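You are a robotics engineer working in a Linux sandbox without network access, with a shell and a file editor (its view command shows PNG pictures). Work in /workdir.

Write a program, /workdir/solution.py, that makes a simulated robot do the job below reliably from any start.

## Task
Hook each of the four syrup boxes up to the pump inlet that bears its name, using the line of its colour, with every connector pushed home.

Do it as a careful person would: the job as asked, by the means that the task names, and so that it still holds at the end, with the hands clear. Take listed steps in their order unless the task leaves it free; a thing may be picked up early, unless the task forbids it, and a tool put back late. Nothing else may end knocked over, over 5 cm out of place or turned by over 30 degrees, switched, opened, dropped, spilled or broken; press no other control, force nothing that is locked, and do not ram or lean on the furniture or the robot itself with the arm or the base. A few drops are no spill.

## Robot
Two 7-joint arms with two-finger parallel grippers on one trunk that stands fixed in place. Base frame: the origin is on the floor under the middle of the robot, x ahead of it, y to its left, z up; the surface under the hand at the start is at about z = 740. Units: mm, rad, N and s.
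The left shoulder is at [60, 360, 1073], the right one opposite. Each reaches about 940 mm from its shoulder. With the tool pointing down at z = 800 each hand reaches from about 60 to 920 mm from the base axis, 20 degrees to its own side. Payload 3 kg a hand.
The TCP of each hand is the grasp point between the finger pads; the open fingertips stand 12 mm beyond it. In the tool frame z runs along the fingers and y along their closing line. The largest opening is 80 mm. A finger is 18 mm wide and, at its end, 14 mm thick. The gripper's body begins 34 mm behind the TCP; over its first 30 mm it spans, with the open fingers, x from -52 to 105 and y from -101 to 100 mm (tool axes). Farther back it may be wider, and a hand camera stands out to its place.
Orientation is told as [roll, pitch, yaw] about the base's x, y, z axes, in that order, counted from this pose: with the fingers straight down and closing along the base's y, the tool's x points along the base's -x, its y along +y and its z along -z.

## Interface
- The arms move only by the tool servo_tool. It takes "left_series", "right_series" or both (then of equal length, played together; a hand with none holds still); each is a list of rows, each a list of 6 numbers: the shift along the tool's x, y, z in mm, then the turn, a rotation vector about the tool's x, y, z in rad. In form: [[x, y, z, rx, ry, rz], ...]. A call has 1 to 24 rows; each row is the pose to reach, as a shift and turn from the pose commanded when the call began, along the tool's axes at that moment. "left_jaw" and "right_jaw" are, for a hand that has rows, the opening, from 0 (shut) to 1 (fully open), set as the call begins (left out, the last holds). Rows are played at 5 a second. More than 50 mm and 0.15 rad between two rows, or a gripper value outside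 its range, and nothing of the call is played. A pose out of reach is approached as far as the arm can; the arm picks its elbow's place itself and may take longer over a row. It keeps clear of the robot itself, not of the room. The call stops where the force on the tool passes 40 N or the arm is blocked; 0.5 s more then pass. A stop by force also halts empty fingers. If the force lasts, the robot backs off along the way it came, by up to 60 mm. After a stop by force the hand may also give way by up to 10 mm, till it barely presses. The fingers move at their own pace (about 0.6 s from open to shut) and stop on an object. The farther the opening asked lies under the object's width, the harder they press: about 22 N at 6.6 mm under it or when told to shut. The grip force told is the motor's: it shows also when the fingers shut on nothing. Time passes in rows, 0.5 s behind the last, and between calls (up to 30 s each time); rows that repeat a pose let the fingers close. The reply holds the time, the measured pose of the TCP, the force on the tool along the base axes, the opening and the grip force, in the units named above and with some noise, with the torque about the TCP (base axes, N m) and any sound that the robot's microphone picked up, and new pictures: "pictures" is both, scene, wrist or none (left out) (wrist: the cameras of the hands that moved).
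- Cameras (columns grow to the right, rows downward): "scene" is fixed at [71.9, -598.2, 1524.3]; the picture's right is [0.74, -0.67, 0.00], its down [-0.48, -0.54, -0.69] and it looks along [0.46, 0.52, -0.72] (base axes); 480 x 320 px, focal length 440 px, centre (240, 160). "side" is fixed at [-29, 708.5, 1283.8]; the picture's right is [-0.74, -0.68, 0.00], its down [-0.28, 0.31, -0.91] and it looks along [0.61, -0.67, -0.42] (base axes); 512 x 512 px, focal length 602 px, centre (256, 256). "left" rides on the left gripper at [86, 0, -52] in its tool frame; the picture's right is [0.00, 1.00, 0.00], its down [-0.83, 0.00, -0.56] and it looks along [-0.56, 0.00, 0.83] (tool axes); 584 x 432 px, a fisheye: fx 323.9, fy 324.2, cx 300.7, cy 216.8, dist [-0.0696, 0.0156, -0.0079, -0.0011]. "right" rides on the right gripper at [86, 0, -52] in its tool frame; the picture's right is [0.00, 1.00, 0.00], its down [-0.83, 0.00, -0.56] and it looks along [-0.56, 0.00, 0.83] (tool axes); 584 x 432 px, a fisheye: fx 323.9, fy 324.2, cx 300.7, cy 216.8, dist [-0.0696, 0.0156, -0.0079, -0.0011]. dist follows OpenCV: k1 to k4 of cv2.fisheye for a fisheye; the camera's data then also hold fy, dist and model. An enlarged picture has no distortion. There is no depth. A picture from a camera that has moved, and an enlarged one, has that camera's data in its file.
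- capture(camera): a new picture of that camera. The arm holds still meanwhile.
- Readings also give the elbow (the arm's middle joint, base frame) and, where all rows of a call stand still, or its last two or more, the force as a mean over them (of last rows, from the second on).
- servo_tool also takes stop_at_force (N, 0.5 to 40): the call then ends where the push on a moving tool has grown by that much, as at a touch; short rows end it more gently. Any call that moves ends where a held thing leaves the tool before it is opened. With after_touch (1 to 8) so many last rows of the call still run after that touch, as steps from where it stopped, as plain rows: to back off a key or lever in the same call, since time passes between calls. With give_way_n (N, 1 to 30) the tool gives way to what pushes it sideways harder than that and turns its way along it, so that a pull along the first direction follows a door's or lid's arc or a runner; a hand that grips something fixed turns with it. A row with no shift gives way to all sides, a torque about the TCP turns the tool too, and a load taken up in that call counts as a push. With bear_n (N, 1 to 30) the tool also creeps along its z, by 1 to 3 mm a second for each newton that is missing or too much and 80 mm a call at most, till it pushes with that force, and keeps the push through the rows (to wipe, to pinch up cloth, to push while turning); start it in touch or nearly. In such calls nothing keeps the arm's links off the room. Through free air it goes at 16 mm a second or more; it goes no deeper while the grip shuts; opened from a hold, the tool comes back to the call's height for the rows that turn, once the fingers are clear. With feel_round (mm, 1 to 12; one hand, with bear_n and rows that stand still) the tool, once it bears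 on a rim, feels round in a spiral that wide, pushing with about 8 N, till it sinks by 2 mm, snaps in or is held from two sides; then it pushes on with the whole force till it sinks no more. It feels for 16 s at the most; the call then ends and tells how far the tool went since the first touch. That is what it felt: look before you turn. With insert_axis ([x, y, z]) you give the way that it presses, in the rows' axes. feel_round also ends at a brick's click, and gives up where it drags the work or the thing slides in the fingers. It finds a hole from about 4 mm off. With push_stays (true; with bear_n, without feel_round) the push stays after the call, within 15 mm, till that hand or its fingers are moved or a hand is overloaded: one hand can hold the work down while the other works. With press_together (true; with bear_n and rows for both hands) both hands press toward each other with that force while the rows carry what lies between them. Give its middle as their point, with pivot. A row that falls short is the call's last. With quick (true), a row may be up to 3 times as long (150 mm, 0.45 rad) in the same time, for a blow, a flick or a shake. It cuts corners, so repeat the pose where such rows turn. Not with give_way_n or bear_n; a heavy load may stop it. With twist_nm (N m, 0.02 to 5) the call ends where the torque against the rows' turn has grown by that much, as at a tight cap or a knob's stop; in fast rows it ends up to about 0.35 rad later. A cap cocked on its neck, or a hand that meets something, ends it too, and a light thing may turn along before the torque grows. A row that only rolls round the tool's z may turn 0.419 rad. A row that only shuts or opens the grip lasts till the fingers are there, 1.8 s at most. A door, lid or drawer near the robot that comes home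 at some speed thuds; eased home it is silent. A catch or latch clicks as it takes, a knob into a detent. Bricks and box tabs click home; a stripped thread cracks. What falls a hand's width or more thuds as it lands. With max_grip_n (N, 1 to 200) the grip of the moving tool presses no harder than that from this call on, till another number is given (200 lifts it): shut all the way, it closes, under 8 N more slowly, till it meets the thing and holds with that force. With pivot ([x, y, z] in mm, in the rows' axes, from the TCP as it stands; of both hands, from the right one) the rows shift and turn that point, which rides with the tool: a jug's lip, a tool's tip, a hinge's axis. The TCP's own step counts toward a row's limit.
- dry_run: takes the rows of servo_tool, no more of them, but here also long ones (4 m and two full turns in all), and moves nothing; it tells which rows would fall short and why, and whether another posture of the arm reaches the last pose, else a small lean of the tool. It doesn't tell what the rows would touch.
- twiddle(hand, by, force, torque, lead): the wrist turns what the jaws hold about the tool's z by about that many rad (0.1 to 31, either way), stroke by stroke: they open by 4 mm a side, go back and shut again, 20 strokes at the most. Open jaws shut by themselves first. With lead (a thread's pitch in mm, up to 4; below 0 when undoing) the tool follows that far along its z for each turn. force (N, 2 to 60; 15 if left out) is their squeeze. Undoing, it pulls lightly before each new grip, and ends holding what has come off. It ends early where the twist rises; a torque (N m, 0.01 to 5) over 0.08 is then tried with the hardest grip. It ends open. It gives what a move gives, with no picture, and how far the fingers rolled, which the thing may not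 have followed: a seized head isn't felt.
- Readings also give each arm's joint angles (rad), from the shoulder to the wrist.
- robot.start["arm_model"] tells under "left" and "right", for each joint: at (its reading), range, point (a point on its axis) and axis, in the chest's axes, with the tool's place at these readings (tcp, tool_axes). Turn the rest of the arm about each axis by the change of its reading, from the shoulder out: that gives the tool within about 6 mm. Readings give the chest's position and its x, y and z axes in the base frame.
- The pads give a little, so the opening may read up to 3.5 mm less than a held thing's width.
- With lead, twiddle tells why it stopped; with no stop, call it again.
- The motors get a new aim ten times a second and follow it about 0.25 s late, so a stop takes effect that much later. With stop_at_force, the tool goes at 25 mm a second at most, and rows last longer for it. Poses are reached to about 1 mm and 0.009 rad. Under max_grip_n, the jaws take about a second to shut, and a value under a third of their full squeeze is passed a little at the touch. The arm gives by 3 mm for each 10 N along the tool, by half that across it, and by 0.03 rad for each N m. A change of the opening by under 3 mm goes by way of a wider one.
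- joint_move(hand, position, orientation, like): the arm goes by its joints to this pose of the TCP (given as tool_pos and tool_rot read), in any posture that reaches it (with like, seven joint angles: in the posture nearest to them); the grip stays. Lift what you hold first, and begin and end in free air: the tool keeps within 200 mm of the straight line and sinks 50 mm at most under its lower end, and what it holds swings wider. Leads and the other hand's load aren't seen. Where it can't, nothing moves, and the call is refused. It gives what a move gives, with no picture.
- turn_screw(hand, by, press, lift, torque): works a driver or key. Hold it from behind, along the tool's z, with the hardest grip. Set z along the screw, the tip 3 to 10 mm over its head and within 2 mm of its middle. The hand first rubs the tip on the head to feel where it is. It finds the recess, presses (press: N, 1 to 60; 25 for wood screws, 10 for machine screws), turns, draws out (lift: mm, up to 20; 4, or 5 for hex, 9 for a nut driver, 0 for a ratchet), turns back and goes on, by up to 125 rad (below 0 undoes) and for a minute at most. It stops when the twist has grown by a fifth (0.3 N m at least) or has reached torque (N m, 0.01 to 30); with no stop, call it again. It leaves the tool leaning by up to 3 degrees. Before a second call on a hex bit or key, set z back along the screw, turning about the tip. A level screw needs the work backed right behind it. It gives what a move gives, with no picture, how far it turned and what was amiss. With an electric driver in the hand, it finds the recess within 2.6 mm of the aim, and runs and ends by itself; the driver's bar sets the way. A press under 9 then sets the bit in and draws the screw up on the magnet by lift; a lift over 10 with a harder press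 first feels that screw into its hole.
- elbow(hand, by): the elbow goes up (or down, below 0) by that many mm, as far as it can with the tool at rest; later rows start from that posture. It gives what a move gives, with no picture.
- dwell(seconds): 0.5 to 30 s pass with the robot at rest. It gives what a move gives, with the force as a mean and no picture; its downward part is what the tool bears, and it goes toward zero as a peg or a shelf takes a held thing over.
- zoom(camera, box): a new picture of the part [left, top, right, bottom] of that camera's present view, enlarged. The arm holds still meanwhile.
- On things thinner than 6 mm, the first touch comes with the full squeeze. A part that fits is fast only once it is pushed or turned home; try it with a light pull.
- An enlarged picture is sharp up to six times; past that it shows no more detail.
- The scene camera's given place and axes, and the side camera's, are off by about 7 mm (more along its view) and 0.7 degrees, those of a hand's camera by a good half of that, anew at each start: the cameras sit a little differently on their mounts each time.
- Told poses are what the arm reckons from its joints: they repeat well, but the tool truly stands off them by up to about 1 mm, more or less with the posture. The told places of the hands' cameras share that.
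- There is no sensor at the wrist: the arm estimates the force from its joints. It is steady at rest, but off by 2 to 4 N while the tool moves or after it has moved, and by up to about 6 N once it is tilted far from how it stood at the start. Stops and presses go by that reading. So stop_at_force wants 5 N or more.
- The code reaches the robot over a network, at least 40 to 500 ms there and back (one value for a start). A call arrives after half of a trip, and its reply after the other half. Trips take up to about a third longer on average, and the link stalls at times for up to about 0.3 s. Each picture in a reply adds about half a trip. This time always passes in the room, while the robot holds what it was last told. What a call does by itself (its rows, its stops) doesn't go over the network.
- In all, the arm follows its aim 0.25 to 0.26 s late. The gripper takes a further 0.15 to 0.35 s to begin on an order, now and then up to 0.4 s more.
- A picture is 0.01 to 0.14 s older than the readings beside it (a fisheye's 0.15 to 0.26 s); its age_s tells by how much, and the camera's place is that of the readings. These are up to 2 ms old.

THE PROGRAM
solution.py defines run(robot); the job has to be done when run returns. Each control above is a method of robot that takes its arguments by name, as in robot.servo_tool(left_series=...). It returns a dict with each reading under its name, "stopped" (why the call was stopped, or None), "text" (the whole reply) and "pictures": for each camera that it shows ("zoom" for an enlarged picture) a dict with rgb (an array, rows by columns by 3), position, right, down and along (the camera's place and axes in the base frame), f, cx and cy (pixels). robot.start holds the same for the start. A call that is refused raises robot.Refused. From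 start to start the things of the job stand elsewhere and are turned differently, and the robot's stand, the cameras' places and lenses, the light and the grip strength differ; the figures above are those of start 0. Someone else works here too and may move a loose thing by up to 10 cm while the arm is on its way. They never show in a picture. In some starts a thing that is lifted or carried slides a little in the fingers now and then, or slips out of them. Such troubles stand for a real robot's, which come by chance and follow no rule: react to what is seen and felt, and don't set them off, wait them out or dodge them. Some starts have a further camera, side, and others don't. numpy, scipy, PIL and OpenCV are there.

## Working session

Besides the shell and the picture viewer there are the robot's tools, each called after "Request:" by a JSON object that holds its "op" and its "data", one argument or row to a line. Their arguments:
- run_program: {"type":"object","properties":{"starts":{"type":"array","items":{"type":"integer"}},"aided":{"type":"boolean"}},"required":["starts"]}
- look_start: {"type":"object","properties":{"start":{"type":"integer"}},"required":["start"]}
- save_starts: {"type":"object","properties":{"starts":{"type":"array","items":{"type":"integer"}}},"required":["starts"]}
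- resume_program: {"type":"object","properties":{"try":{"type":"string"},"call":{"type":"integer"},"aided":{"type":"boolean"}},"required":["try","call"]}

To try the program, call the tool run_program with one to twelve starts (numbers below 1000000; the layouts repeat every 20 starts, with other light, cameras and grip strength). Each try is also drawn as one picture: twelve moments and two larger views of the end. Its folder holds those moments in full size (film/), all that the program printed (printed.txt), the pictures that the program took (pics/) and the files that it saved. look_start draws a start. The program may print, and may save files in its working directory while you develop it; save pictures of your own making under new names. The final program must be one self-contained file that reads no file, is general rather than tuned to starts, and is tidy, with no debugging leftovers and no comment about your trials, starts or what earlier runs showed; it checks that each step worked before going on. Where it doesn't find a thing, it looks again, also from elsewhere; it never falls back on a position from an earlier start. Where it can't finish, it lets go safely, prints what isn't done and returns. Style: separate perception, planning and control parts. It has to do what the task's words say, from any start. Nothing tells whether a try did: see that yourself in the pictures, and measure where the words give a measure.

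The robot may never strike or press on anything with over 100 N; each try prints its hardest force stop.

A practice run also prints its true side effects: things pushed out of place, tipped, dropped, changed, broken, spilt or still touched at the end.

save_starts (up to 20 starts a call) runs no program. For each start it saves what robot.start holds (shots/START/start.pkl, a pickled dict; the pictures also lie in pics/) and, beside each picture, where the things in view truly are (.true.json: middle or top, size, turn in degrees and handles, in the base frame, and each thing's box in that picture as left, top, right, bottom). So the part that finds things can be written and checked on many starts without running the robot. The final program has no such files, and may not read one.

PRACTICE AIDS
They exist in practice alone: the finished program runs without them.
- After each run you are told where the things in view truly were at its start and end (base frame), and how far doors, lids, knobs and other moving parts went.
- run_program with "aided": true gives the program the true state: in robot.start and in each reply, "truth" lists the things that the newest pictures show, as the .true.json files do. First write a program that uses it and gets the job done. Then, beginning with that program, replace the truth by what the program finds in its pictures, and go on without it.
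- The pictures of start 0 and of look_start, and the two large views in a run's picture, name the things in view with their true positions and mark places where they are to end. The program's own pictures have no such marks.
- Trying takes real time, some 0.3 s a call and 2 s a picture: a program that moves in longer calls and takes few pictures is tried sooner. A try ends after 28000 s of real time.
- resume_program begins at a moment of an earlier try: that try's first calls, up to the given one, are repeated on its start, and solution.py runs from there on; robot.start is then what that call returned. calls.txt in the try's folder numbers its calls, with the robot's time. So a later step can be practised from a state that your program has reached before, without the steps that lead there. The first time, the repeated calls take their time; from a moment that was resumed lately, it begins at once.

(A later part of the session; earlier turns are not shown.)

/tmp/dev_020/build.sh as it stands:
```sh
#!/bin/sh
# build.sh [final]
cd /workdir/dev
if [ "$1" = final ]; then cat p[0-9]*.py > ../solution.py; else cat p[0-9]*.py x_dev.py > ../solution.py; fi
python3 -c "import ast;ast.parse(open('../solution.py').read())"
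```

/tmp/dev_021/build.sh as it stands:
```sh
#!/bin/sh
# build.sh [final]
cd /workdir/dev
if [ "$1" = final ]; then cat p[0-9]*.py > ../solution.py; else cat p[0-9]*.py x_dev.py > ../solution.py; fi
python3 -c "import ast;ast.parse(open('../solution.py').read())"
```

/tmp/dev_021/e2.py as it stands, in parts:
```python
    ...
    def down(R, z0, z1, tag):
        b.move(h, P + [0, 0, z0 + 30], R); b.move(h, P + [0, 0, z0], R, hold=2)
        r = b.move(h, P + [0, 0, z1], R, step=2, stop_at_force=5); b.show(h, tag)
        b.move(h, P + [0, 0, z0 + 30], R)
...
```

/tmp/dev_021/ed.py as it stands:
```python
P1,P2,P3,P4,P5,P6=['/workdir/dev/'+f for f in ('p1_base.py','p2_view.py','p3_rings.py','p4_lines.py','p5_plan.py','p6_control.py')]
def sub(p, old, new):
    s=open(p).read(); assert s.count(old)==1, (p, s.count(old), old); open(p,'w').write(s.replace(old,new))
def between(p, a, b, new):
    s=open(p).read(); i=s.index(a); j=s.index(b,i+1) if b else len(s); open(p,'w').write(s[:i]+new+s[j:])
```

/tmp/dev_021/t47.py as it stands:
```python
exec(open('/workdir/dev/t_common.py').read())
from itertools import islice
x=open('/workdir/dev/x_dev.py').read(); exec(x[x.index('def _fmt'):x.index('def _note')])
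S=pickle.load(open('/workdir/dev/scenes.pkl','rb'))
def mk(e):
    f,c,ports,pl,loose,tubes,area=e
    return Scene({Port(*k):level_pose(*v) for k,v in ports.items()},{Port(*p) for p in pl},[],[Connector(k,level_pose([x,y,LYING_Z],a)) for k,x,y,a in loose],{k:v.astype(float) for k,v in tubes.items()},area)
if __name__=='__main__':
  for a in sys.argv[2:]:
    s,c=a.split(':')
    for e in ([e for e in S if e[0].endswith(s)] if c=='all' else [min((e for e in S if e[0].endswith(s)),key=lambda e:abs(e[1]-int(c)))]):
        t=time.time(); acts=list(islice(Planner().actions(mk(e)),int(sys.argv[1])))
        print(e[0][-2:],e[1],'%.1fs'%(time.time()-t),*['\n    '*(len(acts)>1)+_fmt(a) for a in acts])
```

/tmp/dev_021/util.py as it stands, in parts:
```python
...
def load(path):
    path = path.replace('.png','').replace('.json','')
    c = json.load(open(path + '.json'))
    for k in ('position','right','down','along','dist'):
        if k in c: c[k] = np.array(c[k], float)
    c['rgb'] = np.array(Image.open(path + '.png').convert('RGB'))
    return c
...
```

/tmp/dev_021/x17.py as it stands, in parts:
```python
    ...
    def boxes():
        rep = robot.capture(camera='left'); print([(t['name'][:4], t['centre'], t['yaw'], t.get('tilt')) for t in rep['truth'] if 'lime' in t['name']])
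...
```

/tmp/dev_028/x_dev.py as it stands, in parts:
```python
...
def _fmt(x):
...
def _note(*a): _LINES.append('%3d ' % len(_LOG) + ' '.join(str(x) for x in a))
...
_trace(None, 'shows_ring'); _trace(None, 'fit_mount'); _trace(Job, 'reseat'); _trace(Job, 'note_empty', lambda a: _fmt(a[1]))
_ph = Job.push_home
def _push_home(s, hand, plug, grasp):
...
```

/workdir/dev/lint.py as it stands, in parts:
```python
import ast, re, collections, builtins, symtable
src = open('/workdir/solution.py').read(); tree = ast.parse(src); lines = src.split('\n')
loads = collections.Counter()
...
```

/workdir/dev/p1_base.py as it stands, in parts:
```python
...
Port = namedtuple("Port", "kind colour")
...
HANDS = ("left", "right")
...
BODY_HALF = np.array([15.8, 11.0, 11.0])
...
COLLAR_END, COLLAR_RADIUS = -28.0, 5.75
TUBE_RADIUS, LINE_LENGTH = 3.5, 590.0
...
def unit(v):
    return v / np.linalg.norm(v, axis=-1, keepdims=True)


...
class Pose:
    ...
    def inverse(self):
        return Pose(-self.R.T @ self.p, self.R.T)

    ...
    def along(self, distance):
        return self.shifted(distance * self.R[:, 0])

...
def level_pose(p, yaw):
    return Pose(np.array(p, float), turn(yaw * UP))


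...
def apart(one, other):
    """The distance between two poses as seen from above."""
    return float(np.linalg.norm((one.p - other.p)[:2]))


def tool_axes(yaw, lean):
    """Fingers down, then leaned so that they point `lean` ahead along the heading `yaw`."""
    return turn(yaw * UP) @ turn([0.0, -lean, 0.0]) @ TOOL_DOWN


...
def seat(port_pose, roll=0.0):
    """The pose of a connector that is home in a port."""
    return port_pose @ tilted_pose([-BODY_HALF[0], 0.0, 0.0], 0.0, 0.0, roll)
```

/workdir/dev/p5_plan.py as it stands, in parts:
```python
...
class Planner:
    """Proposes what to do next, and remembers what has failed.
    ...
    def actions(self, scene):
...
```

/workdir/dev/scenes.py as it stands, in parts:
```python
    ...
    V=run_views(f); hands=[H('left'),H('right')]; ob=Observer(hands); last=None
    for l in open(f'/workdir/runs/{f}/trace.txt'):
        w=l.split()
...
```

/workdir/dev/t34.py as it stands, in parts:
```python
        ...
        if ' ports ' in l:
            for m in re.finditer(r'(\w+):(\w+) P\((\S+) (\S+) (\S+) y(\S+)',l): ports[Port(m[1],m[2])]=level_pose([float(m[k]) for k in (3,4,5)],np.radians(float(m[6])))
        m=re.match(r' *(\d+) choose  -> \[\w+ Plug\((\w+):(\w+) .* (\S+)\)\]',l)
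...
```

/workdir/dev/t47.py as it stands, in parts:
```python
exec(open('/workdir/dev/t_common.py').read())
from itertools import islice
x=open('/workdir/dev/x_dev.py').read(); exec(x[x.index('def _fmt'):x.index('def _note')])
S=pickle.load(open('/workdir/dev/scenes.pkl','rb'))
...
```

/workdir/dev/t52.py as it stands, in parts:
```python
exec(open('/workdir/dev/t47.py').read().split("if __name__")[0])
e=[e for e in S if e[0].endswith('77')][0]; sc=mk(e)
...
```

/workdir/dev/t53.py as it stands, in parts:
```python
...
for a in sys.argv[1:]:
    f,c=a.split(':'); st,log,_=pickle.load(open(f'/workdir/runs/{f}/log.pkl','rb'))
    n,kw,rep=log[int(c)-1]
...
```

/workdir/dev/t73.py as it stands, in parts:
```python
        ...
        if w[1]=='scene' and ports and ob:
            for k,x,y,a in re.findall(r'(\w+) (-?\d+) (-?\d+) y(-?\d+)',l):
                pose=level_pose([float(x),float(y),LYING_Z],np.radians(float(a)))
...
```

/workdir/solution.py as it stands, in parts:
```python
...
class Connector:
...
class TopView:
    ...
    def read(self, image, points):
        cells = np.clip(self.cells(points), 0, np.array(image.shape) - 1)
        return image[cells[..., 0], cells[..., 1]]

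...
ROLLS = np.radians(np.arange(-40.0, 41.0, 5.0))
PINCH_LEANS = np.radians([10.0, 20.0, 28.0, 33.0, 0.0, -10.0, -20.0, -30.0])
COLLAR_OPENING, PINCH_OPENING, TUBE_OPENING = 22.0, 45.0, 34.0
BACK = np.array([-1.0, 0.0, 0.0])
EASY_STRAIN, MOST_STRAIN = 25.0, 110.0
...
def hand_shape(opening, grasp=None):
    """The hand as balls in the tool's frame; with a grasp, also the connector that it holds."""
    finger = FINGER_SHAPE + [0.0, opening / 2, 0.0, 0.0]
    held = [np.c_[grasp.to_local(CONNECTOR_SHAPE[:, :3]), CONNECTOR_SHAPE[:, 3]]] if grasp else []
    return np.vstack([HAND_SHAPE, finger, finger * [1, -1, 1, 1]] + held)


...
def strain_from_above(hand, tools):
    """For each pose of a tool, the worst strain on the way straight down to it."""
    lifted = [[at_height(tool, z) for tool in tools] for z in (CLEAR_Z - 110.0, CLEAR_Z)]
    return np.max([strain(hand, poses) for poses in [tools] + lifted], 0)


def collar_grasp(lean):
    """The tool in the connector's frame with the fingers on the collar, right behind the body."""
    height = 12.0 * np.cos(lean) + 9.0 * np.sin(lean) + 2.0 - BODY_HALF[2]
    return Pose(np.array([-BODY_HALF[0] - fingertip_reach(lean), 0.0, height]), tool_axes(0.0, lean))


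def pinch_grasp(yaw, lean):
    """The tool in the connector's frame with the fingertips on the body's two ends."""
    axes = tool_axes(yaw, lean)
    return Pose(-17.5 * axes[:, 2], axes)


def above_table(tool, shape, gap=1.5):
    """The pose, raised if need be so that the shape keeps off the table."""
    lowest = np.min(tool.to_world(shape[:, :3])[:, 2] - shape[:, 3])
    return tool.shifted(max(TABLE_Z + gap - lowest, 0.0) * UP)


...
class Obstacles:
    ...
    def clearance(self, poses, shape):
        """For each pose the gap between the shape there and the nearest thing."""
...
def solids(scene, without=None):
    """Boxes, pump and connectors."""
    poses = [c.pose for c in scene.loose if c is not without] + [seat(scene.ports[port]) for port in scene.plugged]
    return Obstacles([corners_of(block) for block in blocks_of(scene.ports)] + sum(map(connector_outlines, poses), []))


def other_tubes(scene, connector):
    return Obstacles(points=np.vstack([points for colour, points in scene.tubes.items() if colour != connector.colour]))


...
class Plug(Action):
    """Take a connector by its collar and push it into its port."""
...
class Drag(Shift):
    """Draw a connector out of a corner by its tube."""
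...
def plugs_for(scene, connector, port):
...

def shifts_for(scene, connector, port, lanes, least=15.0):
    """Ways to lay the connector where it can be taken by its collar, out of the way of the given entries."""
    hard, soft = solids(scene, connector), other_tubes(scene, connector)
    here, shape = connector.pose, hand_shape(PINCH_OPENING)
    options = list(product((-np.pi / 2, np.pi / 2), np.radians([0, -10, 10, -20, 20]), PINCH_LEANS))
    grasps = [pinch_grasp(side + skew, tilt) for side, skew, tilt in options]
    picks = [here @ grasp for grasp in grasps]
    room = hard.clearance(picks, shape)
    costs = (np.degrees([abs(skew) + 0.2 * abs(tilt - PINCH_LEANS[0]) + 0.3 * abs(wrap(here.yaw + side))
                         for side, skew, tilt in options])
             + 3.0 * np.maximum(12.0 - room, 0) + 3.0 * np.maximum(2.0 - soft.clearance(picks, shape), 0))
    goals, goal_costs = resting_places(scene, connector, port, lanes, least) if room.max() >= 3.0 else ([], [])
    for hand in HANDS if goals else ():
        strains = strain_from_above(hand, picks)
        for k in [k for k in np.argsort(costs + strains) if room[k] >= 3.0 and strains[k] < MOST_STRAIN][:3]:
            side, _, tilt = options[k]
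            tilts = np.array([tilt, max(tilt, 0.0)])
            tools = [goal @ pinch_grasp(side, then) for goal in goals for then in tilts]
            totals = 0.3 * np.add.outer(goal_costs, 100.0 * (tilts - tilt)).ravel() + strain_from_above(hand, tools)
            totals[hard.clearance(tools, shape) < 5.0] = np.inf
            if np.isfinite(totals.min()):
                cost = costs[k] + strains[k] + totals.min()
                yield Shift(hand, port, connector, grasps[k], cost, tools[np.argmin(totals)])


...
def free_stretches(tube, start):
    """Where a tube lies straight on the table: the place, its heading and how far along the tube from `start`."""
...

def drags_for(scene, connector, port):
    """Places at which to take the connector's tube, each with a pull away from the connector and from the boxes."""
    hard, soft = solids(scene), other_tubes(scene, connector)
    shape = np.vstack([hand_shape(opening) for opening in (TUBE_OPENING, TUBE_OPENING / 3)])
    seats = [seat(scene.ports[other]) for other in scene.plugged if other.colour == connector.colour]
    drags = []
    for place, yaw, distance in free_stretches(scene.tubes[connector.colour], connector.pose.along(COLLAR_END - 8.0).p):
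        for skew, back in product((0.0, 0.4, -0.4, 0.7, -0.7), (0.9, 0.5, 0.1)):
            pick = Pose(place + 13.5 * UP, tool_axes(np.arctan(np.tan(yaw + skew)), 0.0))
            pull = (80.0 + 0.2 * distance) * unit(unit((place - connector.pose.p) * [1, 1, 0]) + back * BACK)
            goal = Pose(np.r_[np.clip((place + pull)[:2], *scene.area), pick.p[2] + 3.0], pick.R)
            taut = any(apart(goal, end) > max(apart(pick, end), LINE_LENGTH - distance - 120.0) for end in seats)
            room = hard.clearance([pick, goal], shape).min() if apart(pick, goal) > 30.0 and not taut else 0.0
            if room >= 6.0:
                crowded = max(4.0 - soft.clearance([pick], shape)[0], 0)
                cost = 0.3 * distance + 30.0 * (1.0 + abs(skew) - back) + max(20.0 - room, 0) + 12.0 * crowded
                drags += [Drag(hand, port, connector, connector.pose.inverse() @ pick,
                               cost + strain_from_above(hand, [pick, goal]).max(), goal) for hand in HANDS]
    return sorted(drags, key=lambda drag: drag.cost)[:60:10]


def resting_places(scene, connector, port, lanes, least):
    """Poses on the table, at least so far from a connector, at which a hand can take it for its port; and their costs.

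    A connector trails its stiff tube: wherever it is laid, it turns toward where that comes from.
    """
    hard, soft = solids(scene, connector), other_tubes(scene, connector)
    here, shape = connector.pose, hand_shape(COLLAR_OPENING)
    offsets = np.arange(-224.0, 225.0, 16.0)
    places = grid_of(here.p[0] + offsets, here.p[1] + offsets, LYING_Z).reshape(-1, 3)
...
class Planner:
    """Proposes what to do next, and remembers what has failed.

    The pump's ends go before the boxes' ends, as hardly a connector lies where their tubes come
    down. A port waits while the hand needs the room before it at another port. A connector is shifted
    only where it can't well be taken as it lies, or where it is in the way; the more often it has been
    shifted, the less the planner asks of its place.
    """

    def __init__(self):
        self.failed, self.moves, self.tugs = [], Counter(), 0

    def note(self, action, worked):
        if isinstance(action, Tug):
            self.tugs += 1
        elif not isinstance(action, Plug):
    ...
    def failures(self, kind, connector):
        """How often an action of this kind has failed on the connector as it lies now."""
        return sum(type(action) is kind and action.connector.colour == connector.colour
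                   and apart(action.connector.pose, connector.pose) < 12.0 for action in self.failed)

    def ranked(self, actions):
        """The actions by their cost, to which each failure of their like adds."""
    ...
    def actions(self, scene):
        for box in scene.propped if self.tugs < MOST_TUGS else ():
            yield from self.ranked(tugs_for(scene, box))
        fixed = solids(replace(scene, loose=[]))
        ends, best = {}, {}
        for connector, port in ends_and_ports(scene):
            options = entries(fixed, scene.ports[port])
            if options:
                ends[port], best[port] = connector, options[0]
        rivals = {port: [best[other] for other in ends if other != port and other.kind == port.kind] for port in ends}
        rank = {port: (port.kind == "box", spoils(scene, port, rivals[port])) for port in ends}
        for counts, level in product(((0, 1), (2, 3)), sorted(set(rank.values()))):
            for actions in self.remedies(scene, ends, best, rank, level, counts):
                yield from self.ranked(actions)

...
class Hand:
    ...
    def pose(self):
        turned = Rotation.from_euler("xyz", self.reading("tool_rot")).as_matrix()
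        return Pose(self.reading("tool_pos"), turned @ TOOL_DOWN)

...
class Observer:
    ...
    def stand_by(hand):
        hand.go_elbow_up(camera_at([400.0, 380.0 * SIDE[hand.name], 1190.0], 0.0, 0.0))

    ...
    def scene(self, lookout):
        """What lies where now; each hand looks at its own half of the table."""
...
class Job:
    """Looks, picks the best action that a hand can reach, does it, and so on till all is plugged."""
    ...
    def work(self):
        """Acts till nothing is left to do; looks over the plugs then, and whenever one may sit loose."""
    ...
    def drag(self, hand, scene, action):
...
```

```bash
cd /workdir/dev; cat > ed_drag2.py <<'EOF'
exec(open('ed.py').read())
between(P5,"def drags_for(","def resting_places(",'''def drags_for(scene, connector, port):
    """Places at which to take the connector's tube, each with a pull away from the connector and from the boxes."""
    hard, soft = solids(scene), other_tubes(scene, connector)
    shape = np.vstack([hand_shape(opening) for opening in (TUBE_OPENING, TUBE_OPENING / 3)])
    seats = [seat(scene.ports[other]) for other in scene.plugged if other.colour == connector.colour]
    drags = []
    for place, yaw, distance in free_stretches(scene.tubes[connector.colour], connector.pose.along(COLLAR_END - 8.0).p):
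        for skew, lean, back in product((0.0, 0.4, -0.4, 0.7, -0.7), (0.0, 0.2, 0.4), (0.9, 0.5, 0.1)):
            pick = above_table(Pose(place, tool_axes(np.arctan(np.tan(yaw + skew)), lean)), shape)
            pull = (80.0 + 0.2 * distance) * unit(unit((place - connector.pose.p) * [1, 1, 0]) + back * BACK)
            goal = Pose(np.r_[np.clip((place + pull)[:2], *scene.area), pick.p[2] + 3.0], pick.R)
            taut = any(apart(goal, end) > max(apart(pick, end), LINE_LENGTH - distance - 120.0) for end in seats)
            room = hard.clearance([pick, goal], shape).min() if apart(pick, goal) > 30.0 and not taut else 0.0
            if room >= 6.0:
                cost = 0.3 * distance + 30.0 * (1.0 + abs(skew) + 2.0 * lean - back) + max(20.0 - room, 0)
                cost += 12.0 * max(4.0 - soft.clearance([pick], shape)[0], 0)
                drags += [Drag(hand, port, connector, connector.pose.inverse() @ pick,
                               cost + strain_from_above(hand, [pick, goal]).max(), goal) for hand in HANDS]
    return sorted(drags, key=lambda drag: drag.cost)[:60:10]


''')
sub(P5,'''PINCH_LEANS = np.radians([10.0, 20.0, 28.0, 33.0, 0.0, -10.0, -20.0, -30.0])
''','''PINCH_LEANS = np.radians([10.0, 20.0, 28.0, 33.0, 0.0, -10.0, -20.0, -30.0])
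PINCHES = list(product((-np.pi / 2, np.pi / 2), np.radians([0.0, -10.0, 10.0, -20.0, 20.0]), PINCH_LEANS))
''')
sub(P5,'''    options = list(product((-np.pi / 2, np.pi / 2), np.radians([0, -10, 10, -20, 20]), PINCH_LEANS))
    grasps = [pinch_grasp(side + skew, tilt) for side, skew, tilt in options]
''','''    grasps = [pinch_grasp(side + skew, tilt) for side, skew, tilt in PINCHES]
''')
sub(P5,'''                         for side, skew, tilt in options])''','''                         for side, skew, tilt in PINCHES])''')
sub(P5,'''            side, _, tilt = options[k]''','''            side, _, tilt = PINCHES[k]''')
sub(P5,'''def shifts_for(''','''def cornered(obstacles, connector):
    """Whether the hand has hardly room to pinch a connector."""
    picks = [connector.pose @ pinch_grasp(side + skew, tilt) for side, skew, tilt in PINCHES]
    return obstacles.clearance(picks, hand_shape(PINCH_OPENING)).max() < 8.0


def shifts_for(''')
sub(P5,'''        for counts, level in product(((0, 1), (2, 3)), sorted(set(rank.values()))):
''','''        for port, connector in ends.items():
            if self.moves[port] < 3 and cornered(fixed, connector) and not any(plugs_for(scene, connector, port)):
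                lanes = {other: best[other] for other in ends if rank[other] < rank[port]}
                if not self.failures(Shift, connector):
                    yield from self.ranked(shifts_for(scene, connector, port, lanes))
                if not self.failures(Drag, connector):
                    yield from self.ranked(drags_for(scene, connector, port))
        for counts, level in product(((0, 1), (2, 3)), sorted(set(rank.values()))):
''')
sub(P5,'''    The pump's ends go before the boxes' ends, as hardly a connector lies where their tubes come
    down. A port waits while the hand needs the room before it at another port. A connector is shifted
    only where it can't well be taken as it lies, or where it is in the way; the more often it has been
    shifted, the less the planner asks of its place.
''','''    A cornered connector is fetched out first, before other tubes hang over its own. The pump's ends
    go before the boxes' ends, as hardly a connector lies where their tubes come down. A port waits
    while the hand needs the room before it at another port. A connector is shifted only where it can't
    well be taken as it lies, or where it is in the way; the more often it has been shifted, the less the
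    planner asks of its place.
''')
EOF
python3 ed_drag2.py; python3 t47.py 5 150:137 150:285 150:385
cat > x_resume.py <<'EOF'

# ---- dev: resume with the state of an earlier run ----
import re as _re
_FOLDER, _CALL = '__FOLDER__', __CALL__
_STATE = __STATE__
def _resumed_run(self):
    ob = self.observer
    for hand in self.hands: hand.mount, hand.white = (np.array(v) for v in _STATE['cal'][hand.name])
    ob.ports = {Port(*k): level_pose(v[:3], v[3]) for k, v in _STATE['ports'].items()}
    ob.area = np.array(_STATE['area'])
    for k, (h, lean, roll) in _STATE['plugged'].items():
        port = Port(*k); ob.plugged[port] = Plug(h, port, Connector(port.colour, level_pose([400, 0, 751], 0)), collar_grasp(lean), 0, roll, [], True, 9); self.latched.add(port)
    _note('ports', '; '.join(_fmt(k) + ' ' + _fmt(v) for k, v in ob.ports.items()))
    self.work()
    for hand in self.hands: ob.stand_by(hand)
    print('latched', len(self.latched))
Job.run = _resumed_run
_run2 = run
def run(robot):
    start = dict(robot.dwell(seconds=0.5)); start['pictures'] = {h: robot.capture(camera=h)['pictures'][h] for h in HANDS}
    class R:
        Refused = robot.Refused
        def __getattr__(s, n): return getattr(robot, n)
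    r = R(); r.start = start
    _run2(r)
EOF
cat > mk_resume.py <<'EOF'
# mk_resume.py folder call : builds solution.py that goes on from that call with the state read from the trace
exec(open('/workdir/dev/t_common.py').read())
f,call=sys.argv[1],int(sys.argv[2]); cal=pickle.load(open(f'/workdir/runs/{f}/log.pkl','rb'))[2]
ports={}; plugged={}; area=None
for l in open(f'/workdir/runs/{f}/trace.txt'):
    w=l.split()
    if len(w)<2 or not w[0].isdigit(): continue
    if int(w[0])>call: break
    if w[1]=='ports': ports={(k,c):[float(x),float(y),float(z),float(np.radians(float(a)))] for k,c,x,y,z,a in re.findall(r'(\w+):(\w+) P\((\S+) (\S+) (\S+) y(\S+) ',l)}
    if w[1]=='scene' and area is None:
        pl=np.array([[float(x),float(y)] for k,x,y,a in re.findall(r'(\w+) (-?\d+) (-?\d+) y(-?\d+)',l)]+[p[:2] for p in ports.values()]); area=np.array([pl.min(0)-[0,60],pl.max(0)+[0,60]]).tolist()
    if w[1]=='choose' and 'Plug' in l:
        m=re.search(r'Plug (\w+) (pump|box):(\w+) .* l(\d+) cost \d+ roll (-?\d+)',l); last=((m[2],m[3]),(m[1],float(np.radians(float(m[4]))),float(np.radians(float(m[5])))))
    if w[1]=='push_home':
        x,y,z,a=map(float,re.search(r'P\((\S+) (\S+) (\S+) y(\S+) ',l).groups()); p=level_pose([x,y,z],np.radians(a)).along(BODY_HALF[0]); ports[last[0]]=[*map(float,p.p),float(np.radians(a))]
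    if w[1]=='plug' and w[2]=='->': plugged[last[0]]=last[1]
state=dict(cal={h:[list(map(float,v)) for v in cal[h]] for h in cal},ports=ports,plugged=plugged,area=area)
open('/workdir/solution.py','w').write(src+open('/workdir/dev/x_dev.py').read()+open('/workdir/dev/x_resume.py').read().replace('__FOLDER__',f).replace('__CALL__',str(call)).replace('__STATE__',repr(state)))
print(list(plugged))
EOF
sed -n 132,136p p1_base.py; python3 mk_resume.py 029_start150 383; sed -n 383,385p ../runs/029_start150/calls.txt | cut -c1-150
```

```text
50 137 3.4s 
    Shift left box:brown at 504 -260 y-75 grasp y70 l28 cost 158 goal 336 -162 f-16 l28 
    Shift left box:brown at 504 -260 y-75 grasp y-110 l-30 cost 208 goal 336 -162 f164 l-30 
    Shift right box:brown at 504 -260 y-75 grasp y70 l28 cost 235 goal 336 -162 f-16 l28 
    Shift right box:brown at 504 -260 y-75 grasp y-110 l-30 cost 247 goal 392 -308 f175 l-0 
    Drag left box:brown at 504 -260 y-75 grasp y38 l11 cost 64 goal 369 -61 f-37 l11
50 285 2.5s 
    Drag right box:brown at 512 -257 y-66 grasp y47 l23 cost 235 goal 368 -65 f-19 l23 
    Drag right box:brown at 512 -257 y-66 grasp y52 l23 cost 255 goal 375 -73 f-14 l23 
    Drag left box:brown at 512 -257 y-66 grasp y52 l23 cost 262 goal 375 -73 f-14 l23 
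    Drag right box:brown at 512 -257 y-66 grasp y38 l23 cost 267 goal 364 -57 f-28 l23 
    Drag left box:brown at 512 -257 y-66 grasp y52 l23 cost 273 goal 409 -42 f-14 l23
50 385 1.5s 
    Drag left box:brown at 513 -257 y-63 grasp y51 l23 cost 211 goal 368 -75 f-12 l23 
    Drag right box:brown at 513 -257 y-63 grasp y34 l23 cost 220 goal 353 -55 f-29 l23 
    Drag right box:brown at 513 -257 y-63 grasp y44 l23 cost 223 goal 360 -67 f-19 l23 
    Drag right box:brown at 513 -257 y-63 grasp y39 l11 cost 225 goal 356 -60 f-24 l11 
    Drag left box:brown at 513 -257 y-63 grasp y44 l11 cost 226 goal 360 -67 f-19 l11
def seat(port_pose, roll=0.0):
    """The pose of a connector that is home in a port."""
    return port_pose @ tilted_pose([-BODY_HALF[0], 0.0, 0.0], 0.0, 0.0, roll)


[('pump', 'red'), ('pump', 'brown'), ('pump', 'green'), ('pump', 'orange'), ('box', 'green'), ('box', 'red'), ('box', 'orange')]
383 915.9 s servo_tool
384 916.2 s capture
385 916.7 s capture
```

Request:
{"op": "resume_program", "data": {
  "try": "029_start150",
  "call": 383
}}

```text
start 150: the program ran to its end; ended at 1254 s after 151 calls; force stops 0; side effects: none; picture: runs/030_start150/film.png
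truly, at the start (base frame, mm): orange syrup line middle [260.0, -77.0, 744.0]; orange connector middle [254.0, 218.0, 751.0], turned 1.0 degrees; orange connector middle [262.0, -372.0, 751.0], turned -179.0 degrees; red syrup line middle [286.0, 118.0, 744.0]; red connector middle [260.0, 411.0, 751.0], turned 5.0 degrees; red connector middle [309.0, -177.0, 751.0], turned -175.0 degrees; brown syrup line middle [449.0, 135.0, 744.0]; brown connector middle [421.0, 429.0, 751.0], turned 5.0 degrees; brown connector middle [472.0, -159.0, 751.0], turned -175.0 degrees; green syrup line middle [390.0, 77.0, 744.0]; green connector middle [377.0, 372.0, 751.0], turned 2.0 degrees; green connector middle [399.0, -218.0, 751.0], turned -178.0 degrees; lime syrup box middle [612.0, 254.0, 835.0], turned -81.0 degrees; cola syrup box middle [596.0, 433.0, 835.0], turned -72.0 degrees; orange syrup box middle [597.0, -172.0, 835.0], turned -86.0 degrees; tea syrup box middle [602.0, -332.0, 835.0], turned -84.0 degrees
truly, at the end (base frame, mm): orange syrup line middle [372.0, -26.0, 759.0]; orange connector middle [520.0, 123.0, 790.0], turned -90.0 degrees; orange connector middle [497.0, -178.0, 790.0], turned -87.0 degrees; red syrup line middle [395.0, 186.0, 763.0]; red connector middle [500.0, 402.0, 789.0], turned -73.0 degrees; red connector middle [520.0, 63.0, 790.0], turned -90.0 degrees; brown syrup line middle [409.0, -126.0, 767.0]; brown connector middle [520.0, 3.0, 790.0], turned -90.0 degrees; brown connector middle [503.0, -342.0, 790.0], turned 96.0 degrees; green syrup line middle [377.0, 83.0, 758.0]; green connector middle [513.0, 239.0, 789.0], turned -82.0 degrees; green connector middle [520.0, -57.0, 790.0], turned -90.0 degrees; cola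 syrup box middle [596.0, 433.0, 835.0], turned -72.0 degrees; tea syrup box middle [602.0, -332.0, 835.0], turned -84.0 degrees; lime syrup box middle [612.0, 254.0, 835.0], turned -81.0 degrees; orange syrup box middle [598.0, -172.0, 835.0], turned -86.0 degrees
Trying again: the fingers missed the brown connector's collar.
latched 8
```

```bash
cd /workdir/dev; grep -v "servo\|joint\|capture\|dry " ../runs/030_start150/trace.txt | cut -c1-200 | head -60; grep -n "choose.*Drag" -A32 ../runs/030_start150/trace.txt | cut -c1-170 | head -40
```

```text
  0 ports pump:green P(534.8 -57.0 789.8 y0.3 p0.0 r0); pump:brown P(536.0 3.2 790.0 y0.1 p0.0 r0); pump:red P(535.6 63.3 789.7 y0.1 p0.0 r0); pump:orange P(534.6 123.2 789.6 y0.3 p0.0 r0); box:green 
  2 scene  -> Scene(brown 512 -257 y-66)
  5 choose  -> [left Drag left box:brown at 512 -257 y-66 grasp y55 l23 cost 214 goal 370 -78 f-11 l23]
  7   zoom {'camera': 'left', 'box': [152, 90, 305, 243]} 
  7 find_again  -> Connector(brown P(509.9 -255.9 751.0 y-68.1 p0.0 r0))
 16 drag  -> None
 26 scene  -> Scene(brown 486 -153 y-21)
 29 choose  -> [left Drag left box:brown at 486 -153 y-21 grasp y-2 l-0 cost 70 goal 299 -81 f-23 l-0]
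 31   zoom {'camera': 'left', 'box': [207, 72, 363, 229]} 
 31 find_again  -> Connector(brown P(483.5 -154.0 751.0 y-26.7 p0.0 r0))
 40 drag  -> None
 50 scene  -> Scene(brown 408 -123 y-3)
 53 choose  -> [left Plug left box:brown at 408 -123 y-3 grasp y0 l27 cost 29 roll -10 easy 1 tube -2]
 55   zoom {'camera': 'left', 'box': [224, 27, 384, 187]} 
 55 find_again  -> Connector(brown P(405.2 -123.6 751.0 y-4.7 p0.0 r0))
 59   zoom {'camera': 'left', 'box': [217, 91, 391, 265]} 
 59 hover  -> P(404.7 -124.1 751.0 y-4.7 p-0.0 r-0)
 68 take_by_collar SETBACK the fingers missed the brown connector's collar
 68 plug SETBACK the fingers missed the brown connector's collar
 78 scene  -> Scene(brown 427 -135 y-6)
 81 choose  -> [left Plug left box:brown at 427 -135 y-6 grasp y0 l23 cost 30 roll -15 easy 1 tube -4]
 83   zoom {'camera': 'left', 'box': [226, 32, 384, 190]} 
 83 find_again  -> Connector(brown P(423.9 -134.9 751.0 y-8.1 p0.0 r0))
 87   zoom {'camera': 'left', 'box': [221, 104, 392, 275]} 
 87 hover  -> P(423.1 -135.3 751.0 y-8.0 p-0.0 r-0)
 93 take_by_collar  -> P(-28.8 0.0 9.1 y180.0 p-23.0 r180)
 96   zoom {'camera': 'left', 'box': [231, 179, 378, 326]} 
100 push_home P(502.4 -342.8 790.0 y6.1 p0.0 r-15) tool P(473.6 -343.5 798.8 y-167.6 p-22.2 r-164)
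106 plug  -> None
116 scene  -> Scene()
119   zoom {'camera': 'left', 'box': [253, 28, 355, 130]} 
119 gap pump:red -> 0.67
122   zoom {'camera': 'left', 'box': [253, 28, 355, 130]} 
122 gap pump:orange -> 0.71
125   zoom {'camera': 'left', 'box': [253, 29, 355, 132]} 
125 gap box:green -> 0.56
128   zoom {'camera': 'left', 'box': [255, 27, 357, 130]} 
128 gap box:red -> 1.04
133   zoom {'camera': 'right', 'box': [247, 24, 349, 127]} 
133 gap box:brown -> 0.42
136   zoom {'camera': 'right', 'box': [245, 25, 348, 127]} 
136 gap box:orange -> 0.68
139   zoom {'camera': 'right', 'box': [245, 25, 347, 127]} 
139 gap pump:green -> 0.32
142   zoom {'camera': 'right', 'box': [246, 25, 348, 127]} 
142 gap pump:brown -> 0.92
148 real 496 s, cpu 21 s
8:  5 choose  -> [left Drag left box:brown at 512 -257 y-66 grasp y55 l23 cost 214 goal 370 -78 f-11 l23]
9-  6   servo l t929 n18 {'left_jaw': 1.0} p [ 527.1 -184.1  986.4] r [ 0.3 14.9 -0.1] F [-2.   1.2 -0.3] w 80.1  
10-  7   zoom {'camera': 'left', 'box': [152, 90, 305, 243]} 
11-  7 find_again  -> Connector(brown P(509.9 -255.9 751.0 y-68.1 p0.0 r0))
12-  8   servo l t932 n7 {'left_jaw': 0.42} p [ 453.1 -133.2  984.6] r [ -0.5 -22.9 -10.2] F [-0.3  3.2 -0.4] w 34.3  
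13-  9   servo l t940 n5 {'stop_at_force': 15.0} p [ 451.3 -133.3  786. ] r [  0.1 -22.8 -10.8] F [ 0.2  2.1 -0.3] w 34.3  
14- 10   servo l t942 n3 {'stop_at_force': 12.0} p [ 452.8 -134.2  768.1] r [  0.1 -22.8 -10.8] F [ 0.   3.4 -0.4] w 34.3  
15- 11   servo l t944 n8 {'stop_at_force': 7.0} p [ 453.2 -133.7  756. ] r [  0.1 -22.8 -10.8] F [-0.2  2.8  0.1] w 34.3  
16- 12   servo l t946 n3 {'left_jaw': 0.0} p [ 453.1 -133.6  756. ] r [  0.1 -22.8 -10.8] F [-0.5  2.7  0.7] w 4.1  
17- 13   dry left every row is in reach
18- 14   servo l t954 n5 {'stop_at_force': 12.0} p [369.4 -78.  767.9] r [  0.1 -22.8 -10.8] F [1.3 3.1 0.3] w 4.1  
19- 15   servo l t956 n6 {'stop_at_force': 7.0} p [369.5 -78.2 759.5] r [  0.1 -22.8 -10.8] F [-0.4  0.8 -1.6] w 4.1  
20- 16   servo l t958 n3 {'left_jaw': 0.42} p [369.5 -78.2 759.6] r [  0.1 -22.8 -10.3] F [ 0.2  1.1 -0.2] w 34.2  
21- 16 drag  -> None
22- 17   dry left every row is in reach
23- 18   servo l t968 n6 {'stop_at_force': 12.0} p [369.  -77.8 984.9] r [  0.1 -22.7 -10.3] F [-0.7  1.8  0.1] w 34.2  
24- 19   dry left every row is in reach
25- 20   servo l t971 n2 {'stop_at_force': 12.0} p [ 368.   -77.8 1045.2] r [  0.1 -22.7 -10.3] F [ 0.7  2.6 -2.2] w 34.2  
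26- 21   joint l t974 n0 {'hand': 'left'} p [ 337.8  333.  1126.7] r [ 0.1  8.  -0.1] F [-2.3  0.6  0.5] w 34.2  
27- 22   servo l t976 n4 {'left_jaw': 1.0} p [ 339.   333.8 1126.5] r [0.1 7.9 0.4] F [-3.5  2.2  0.6] w 80.1  
28- 23   joint r t978 n0 {'hand': 'right'} p [ 338.3 -266.7 1126.8] r [-0.3  7.7 -0.2] F [ 0.2 -2.7  0.4] w 79.7  
29- 24   servo r t979 n4 {'right_jaw': 1.0} p [ 338.6 -267.1 1125.9] r [0.4 8.1 0.4] F [ 1.  -2.2  0. ] w 79.7  
30- 25   capture {'camera': 'left'} 
31- 26   capture {'camera': 'right'} 
32- 26 scene  -> Scene(brown 486 -153 y-21)
33- 27   joint r t990 n0 {'hand': 'right'} p [ 416.  -619.3 1137.8] r [ 0.  -0.1  0. ] F [ 1.1 -2.6  0.6] w 79.7  
34- 28   servo r t993 n4 {'right_jaw': 1.0} p [ 416.2 -621.4 1138.6] r [ 0.  -0.1  0. ] F [ 0.4 -2.2  0.3] w 79.7  
35- 29   dry left every row is in reach
36: 29 choose  -> [left Drag left box:brown at 486 -153 y-21 grasp y-2 l-0 cost 70 goal 299 -81 f-23 l-0]
37- 30   servo l t997 n17 {'left_jaw': 1.0} p [ 519.4 -145.7  989.1] r [ -0.2  14.8 -22.8] F [-0.4  2.4 -0.9] w 80.1  
38- 31   zoom {'camera': 'left', 'box': [207, 72, 363, 229]} 
39- 31 find_again  -> Connector(brown P(483.5 -154.0 751.0 y-26.7 p0.0 r0))
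40- 32   servo l t1000 n4 {'left_jaw': 0.42} p [ 391.  -103.5  985.1] r [  0.    0.1 -22.6] F [-0.9  2.6 -0.8] w 34.2  
41- 33   servo l t1008 n6 {'stop_at_force': 15.0} p [ 389.4 -104.9  783.1] r [  0.    0.3 -22.6] F [0.  0.4 0.3] w 34.2  
42- 34   servo l t1010 n3 {'stop_at_force': 12.0} p [ 389.9 -104.2  766.2] r [ -0.3  -0.1 -22.6] F [-0.8  0.6  2.1] w 34.2  
43- 35   servo l t1012 n8 {'stop_at_force': 7.0} p [ 390.2 -104.3  754.1] r [ -0.3  -0.1 -22.6] F [-0.5  1.5 -0.9] w 34.2  
44- 36   servo l t1014 n3 {'left_jaw': 0.0} p [ 390.1 -104.4  754.2] r [ -0.3  -0.1 -22.6] F [0.1 1.7 0.1] w 4.4  
45- 37   dry left every row is in reach
46- 38   servo l t1022 n5 {'stop_at_force': 12.0} p [298.1 -80.4 766. ] r [  0.4   0.  -22.6] F [-2.   0.6  0.8] w 4.4  
47- 39   servo l t1024 n6 {'stop_at_force': 7.0} p [298.3 -80.8 757.3] r [  0.4   0.  -22.6] F [-2.4  1.3 -0.1] w 4.4  
```

View /workdir/runs/030_start150/film.png

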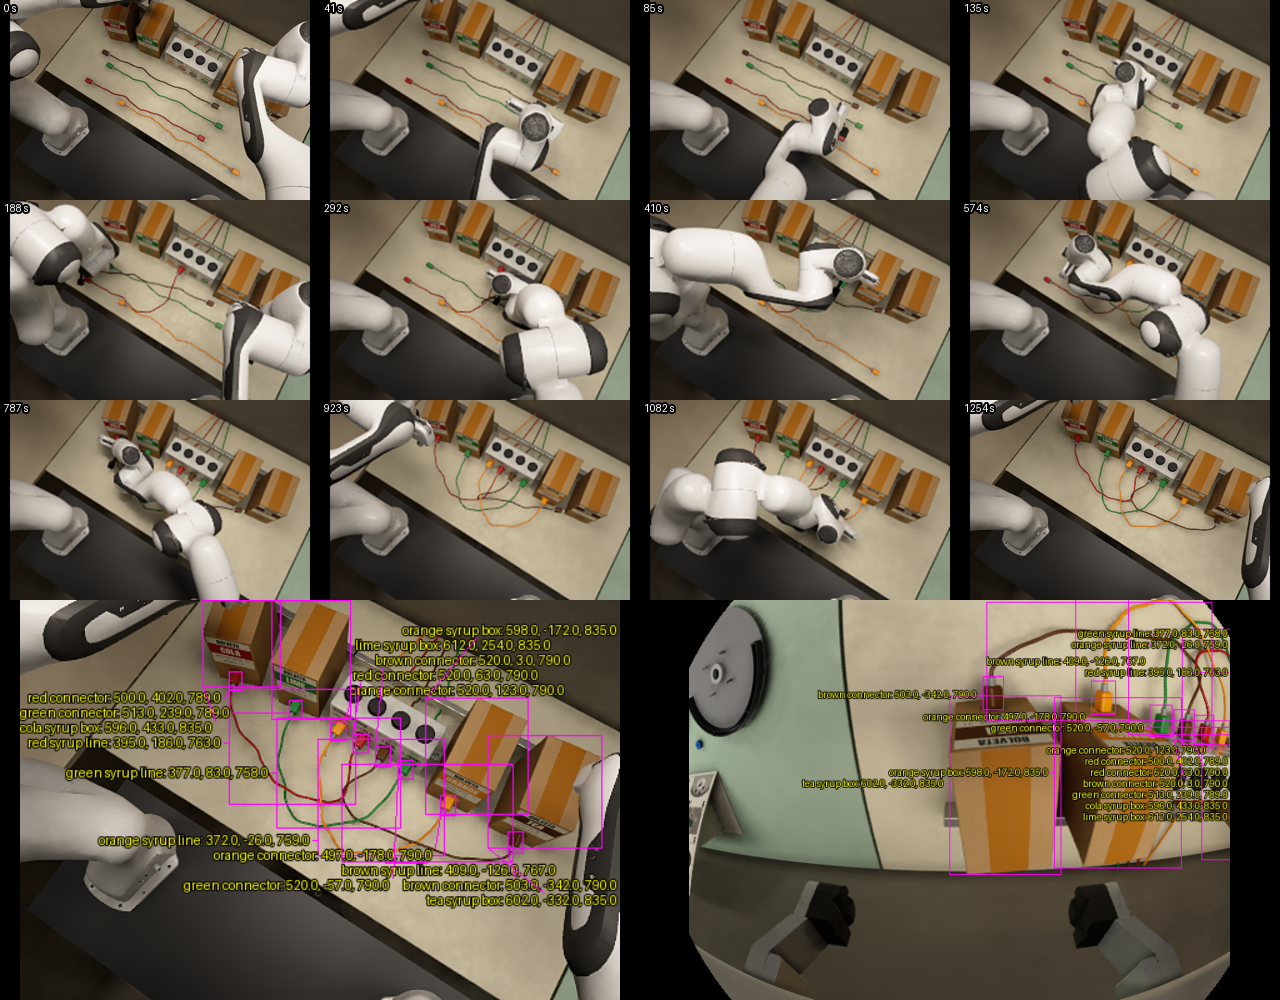

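```bash
cd /workdir/dev; python3 scenes.py 029_start137 029_start129 028_start117 029_start141 029_start125 >/dev/null; cat > t74.py <<'EOF'
exec(open('/workdir/dev/t47.py').read().split("if __name__")[0])
for e in S:
    sc=mk(e); fixed=solids(replace(sc,loose=[]))
    c=[x for x in sc.loose if cornered(fixed,x)]
    if c:
        t=time.time(); acts=list(islice(Planner().actions(sc),1))
        print(e[0][-3:],e[1],[(x.colour,x.pose.p[:2]) for x in c],'%.1fs'%(time.time()-t),*[_fmt(a) for a in acts])
EOF
python3 t74.py; ./build.sh final; python3 lint.py; ./build.sh
```

```text
137 94 [('green', array([508., 436.]))] 1.0s Shift left box:green at 508 436 y63 grasp y-70 l28 cost 282 goal 404 453 f-7 l28
137 149 [('green', array([506., 438.]))] 0.9s Shift left box:green at 506 438 y60 grasp y-70 l28 cost 282 goal 419 283 f-34 l28
137 465 [('green', array([419., 287.]))] 1.0s Shift left box:red at 335 330 y48 grasp y-90 l-20 cost 96 goal 385 212 f-68 l-20
137 488 [('green', array([420., 288.]))] 0.4s Plug right box:green at 420 288 y6 grasp y0 l23 cost 19 roll 0 easy 1 tube 19
117 190 [('green', array([510., 429.]))] 1.0s Shift left box:green at 510 429 y57 grasp y-70 l33 cost 307 goal 405 447 f-12 l33
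117 213 [('green', array([509., 429.]))] 0.9s Shift left box:green at 509 429 y60 grasp y-70 l28 cost 276 goal 405 446 f-10 l28
117 251 [('green', array([510., 428.]))] 1.1s Shift left box:green at 510 428 y60 grasp y-70 l28 cost 279 goal 406 445 f-10 l28
117 291 [('green', array([510., 429.]))] 1.0s Shift left box:green at 510 429 y57 grasp y-70 l33 cost 307 goal 405 447 f-12 l33
117 330 [('green', array([509., 429.]))] 0.9s Shift left box:green at 509 429 y57 grasp y-70 l33 cost 304 goal 404 447 f-12 l33
117 363 [('green', array([509., 429.]))] 0.8s Shift left box:green at 509 429 y57 grasp y-70 l33 cost 304 goal 404 447 f-12 l33
117 404 [('green', array([509., 429.]))] 0.8s Shift left box:green at 509 429 y57 grasp y-70 l33 cost 304 goal 404 447 f-12 l33
117 427 [('green', array([509., 429.]))] 0.8s Shift left box:green at 509 429 y57 grasp y-70 l33 cost 331 goal 405 290 f-32 l33
117 441 [('green', array([510., 431.]))] 0.8s Shift left box:green at 510 431 y60 grasp y-70 l33 cost 332 goal 422 292 f-31 l33
141 460 [('green', array([444., 228.]))] 1.2s Shift left box:red at 416 319 y30 grasp y-90 l-0 cost 91 goal 416 399 f-49 l-0
141 483 [('green', array([479., 253.]))] 0.4s Plug right box:green at 479 253 y-24 grasp y0 l23 cost 15 roll 0 easy 1 tube 15
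unused []
long [] trailing []
blank lines 1 before line 16 # ======================================
['# Shapes and frames (mm)', "# A connector's frame has its origin in the middle of the body and its x along the spigot.", '# Perception', '# ---- Ports ---------------------------------------------------------------------------', '# ---- Lines ---------------------------------------------------------------------------', '# Planning', '# Control', "# The left camera's place, heading and lean (degrees); the right one's are their mirror image.", "# The left camera's places for looking down on the table, counted from the pump's foot on the floor."]
['print(f"Not done: the {SYRUPS[port.colour]} line is not home in its {port.kind} port.")', 'print(f"Trying again: {setback}.")', 'print(f"Trying again: the {port.colour} connector has come out of its {port.kind} port.")']
1848
```

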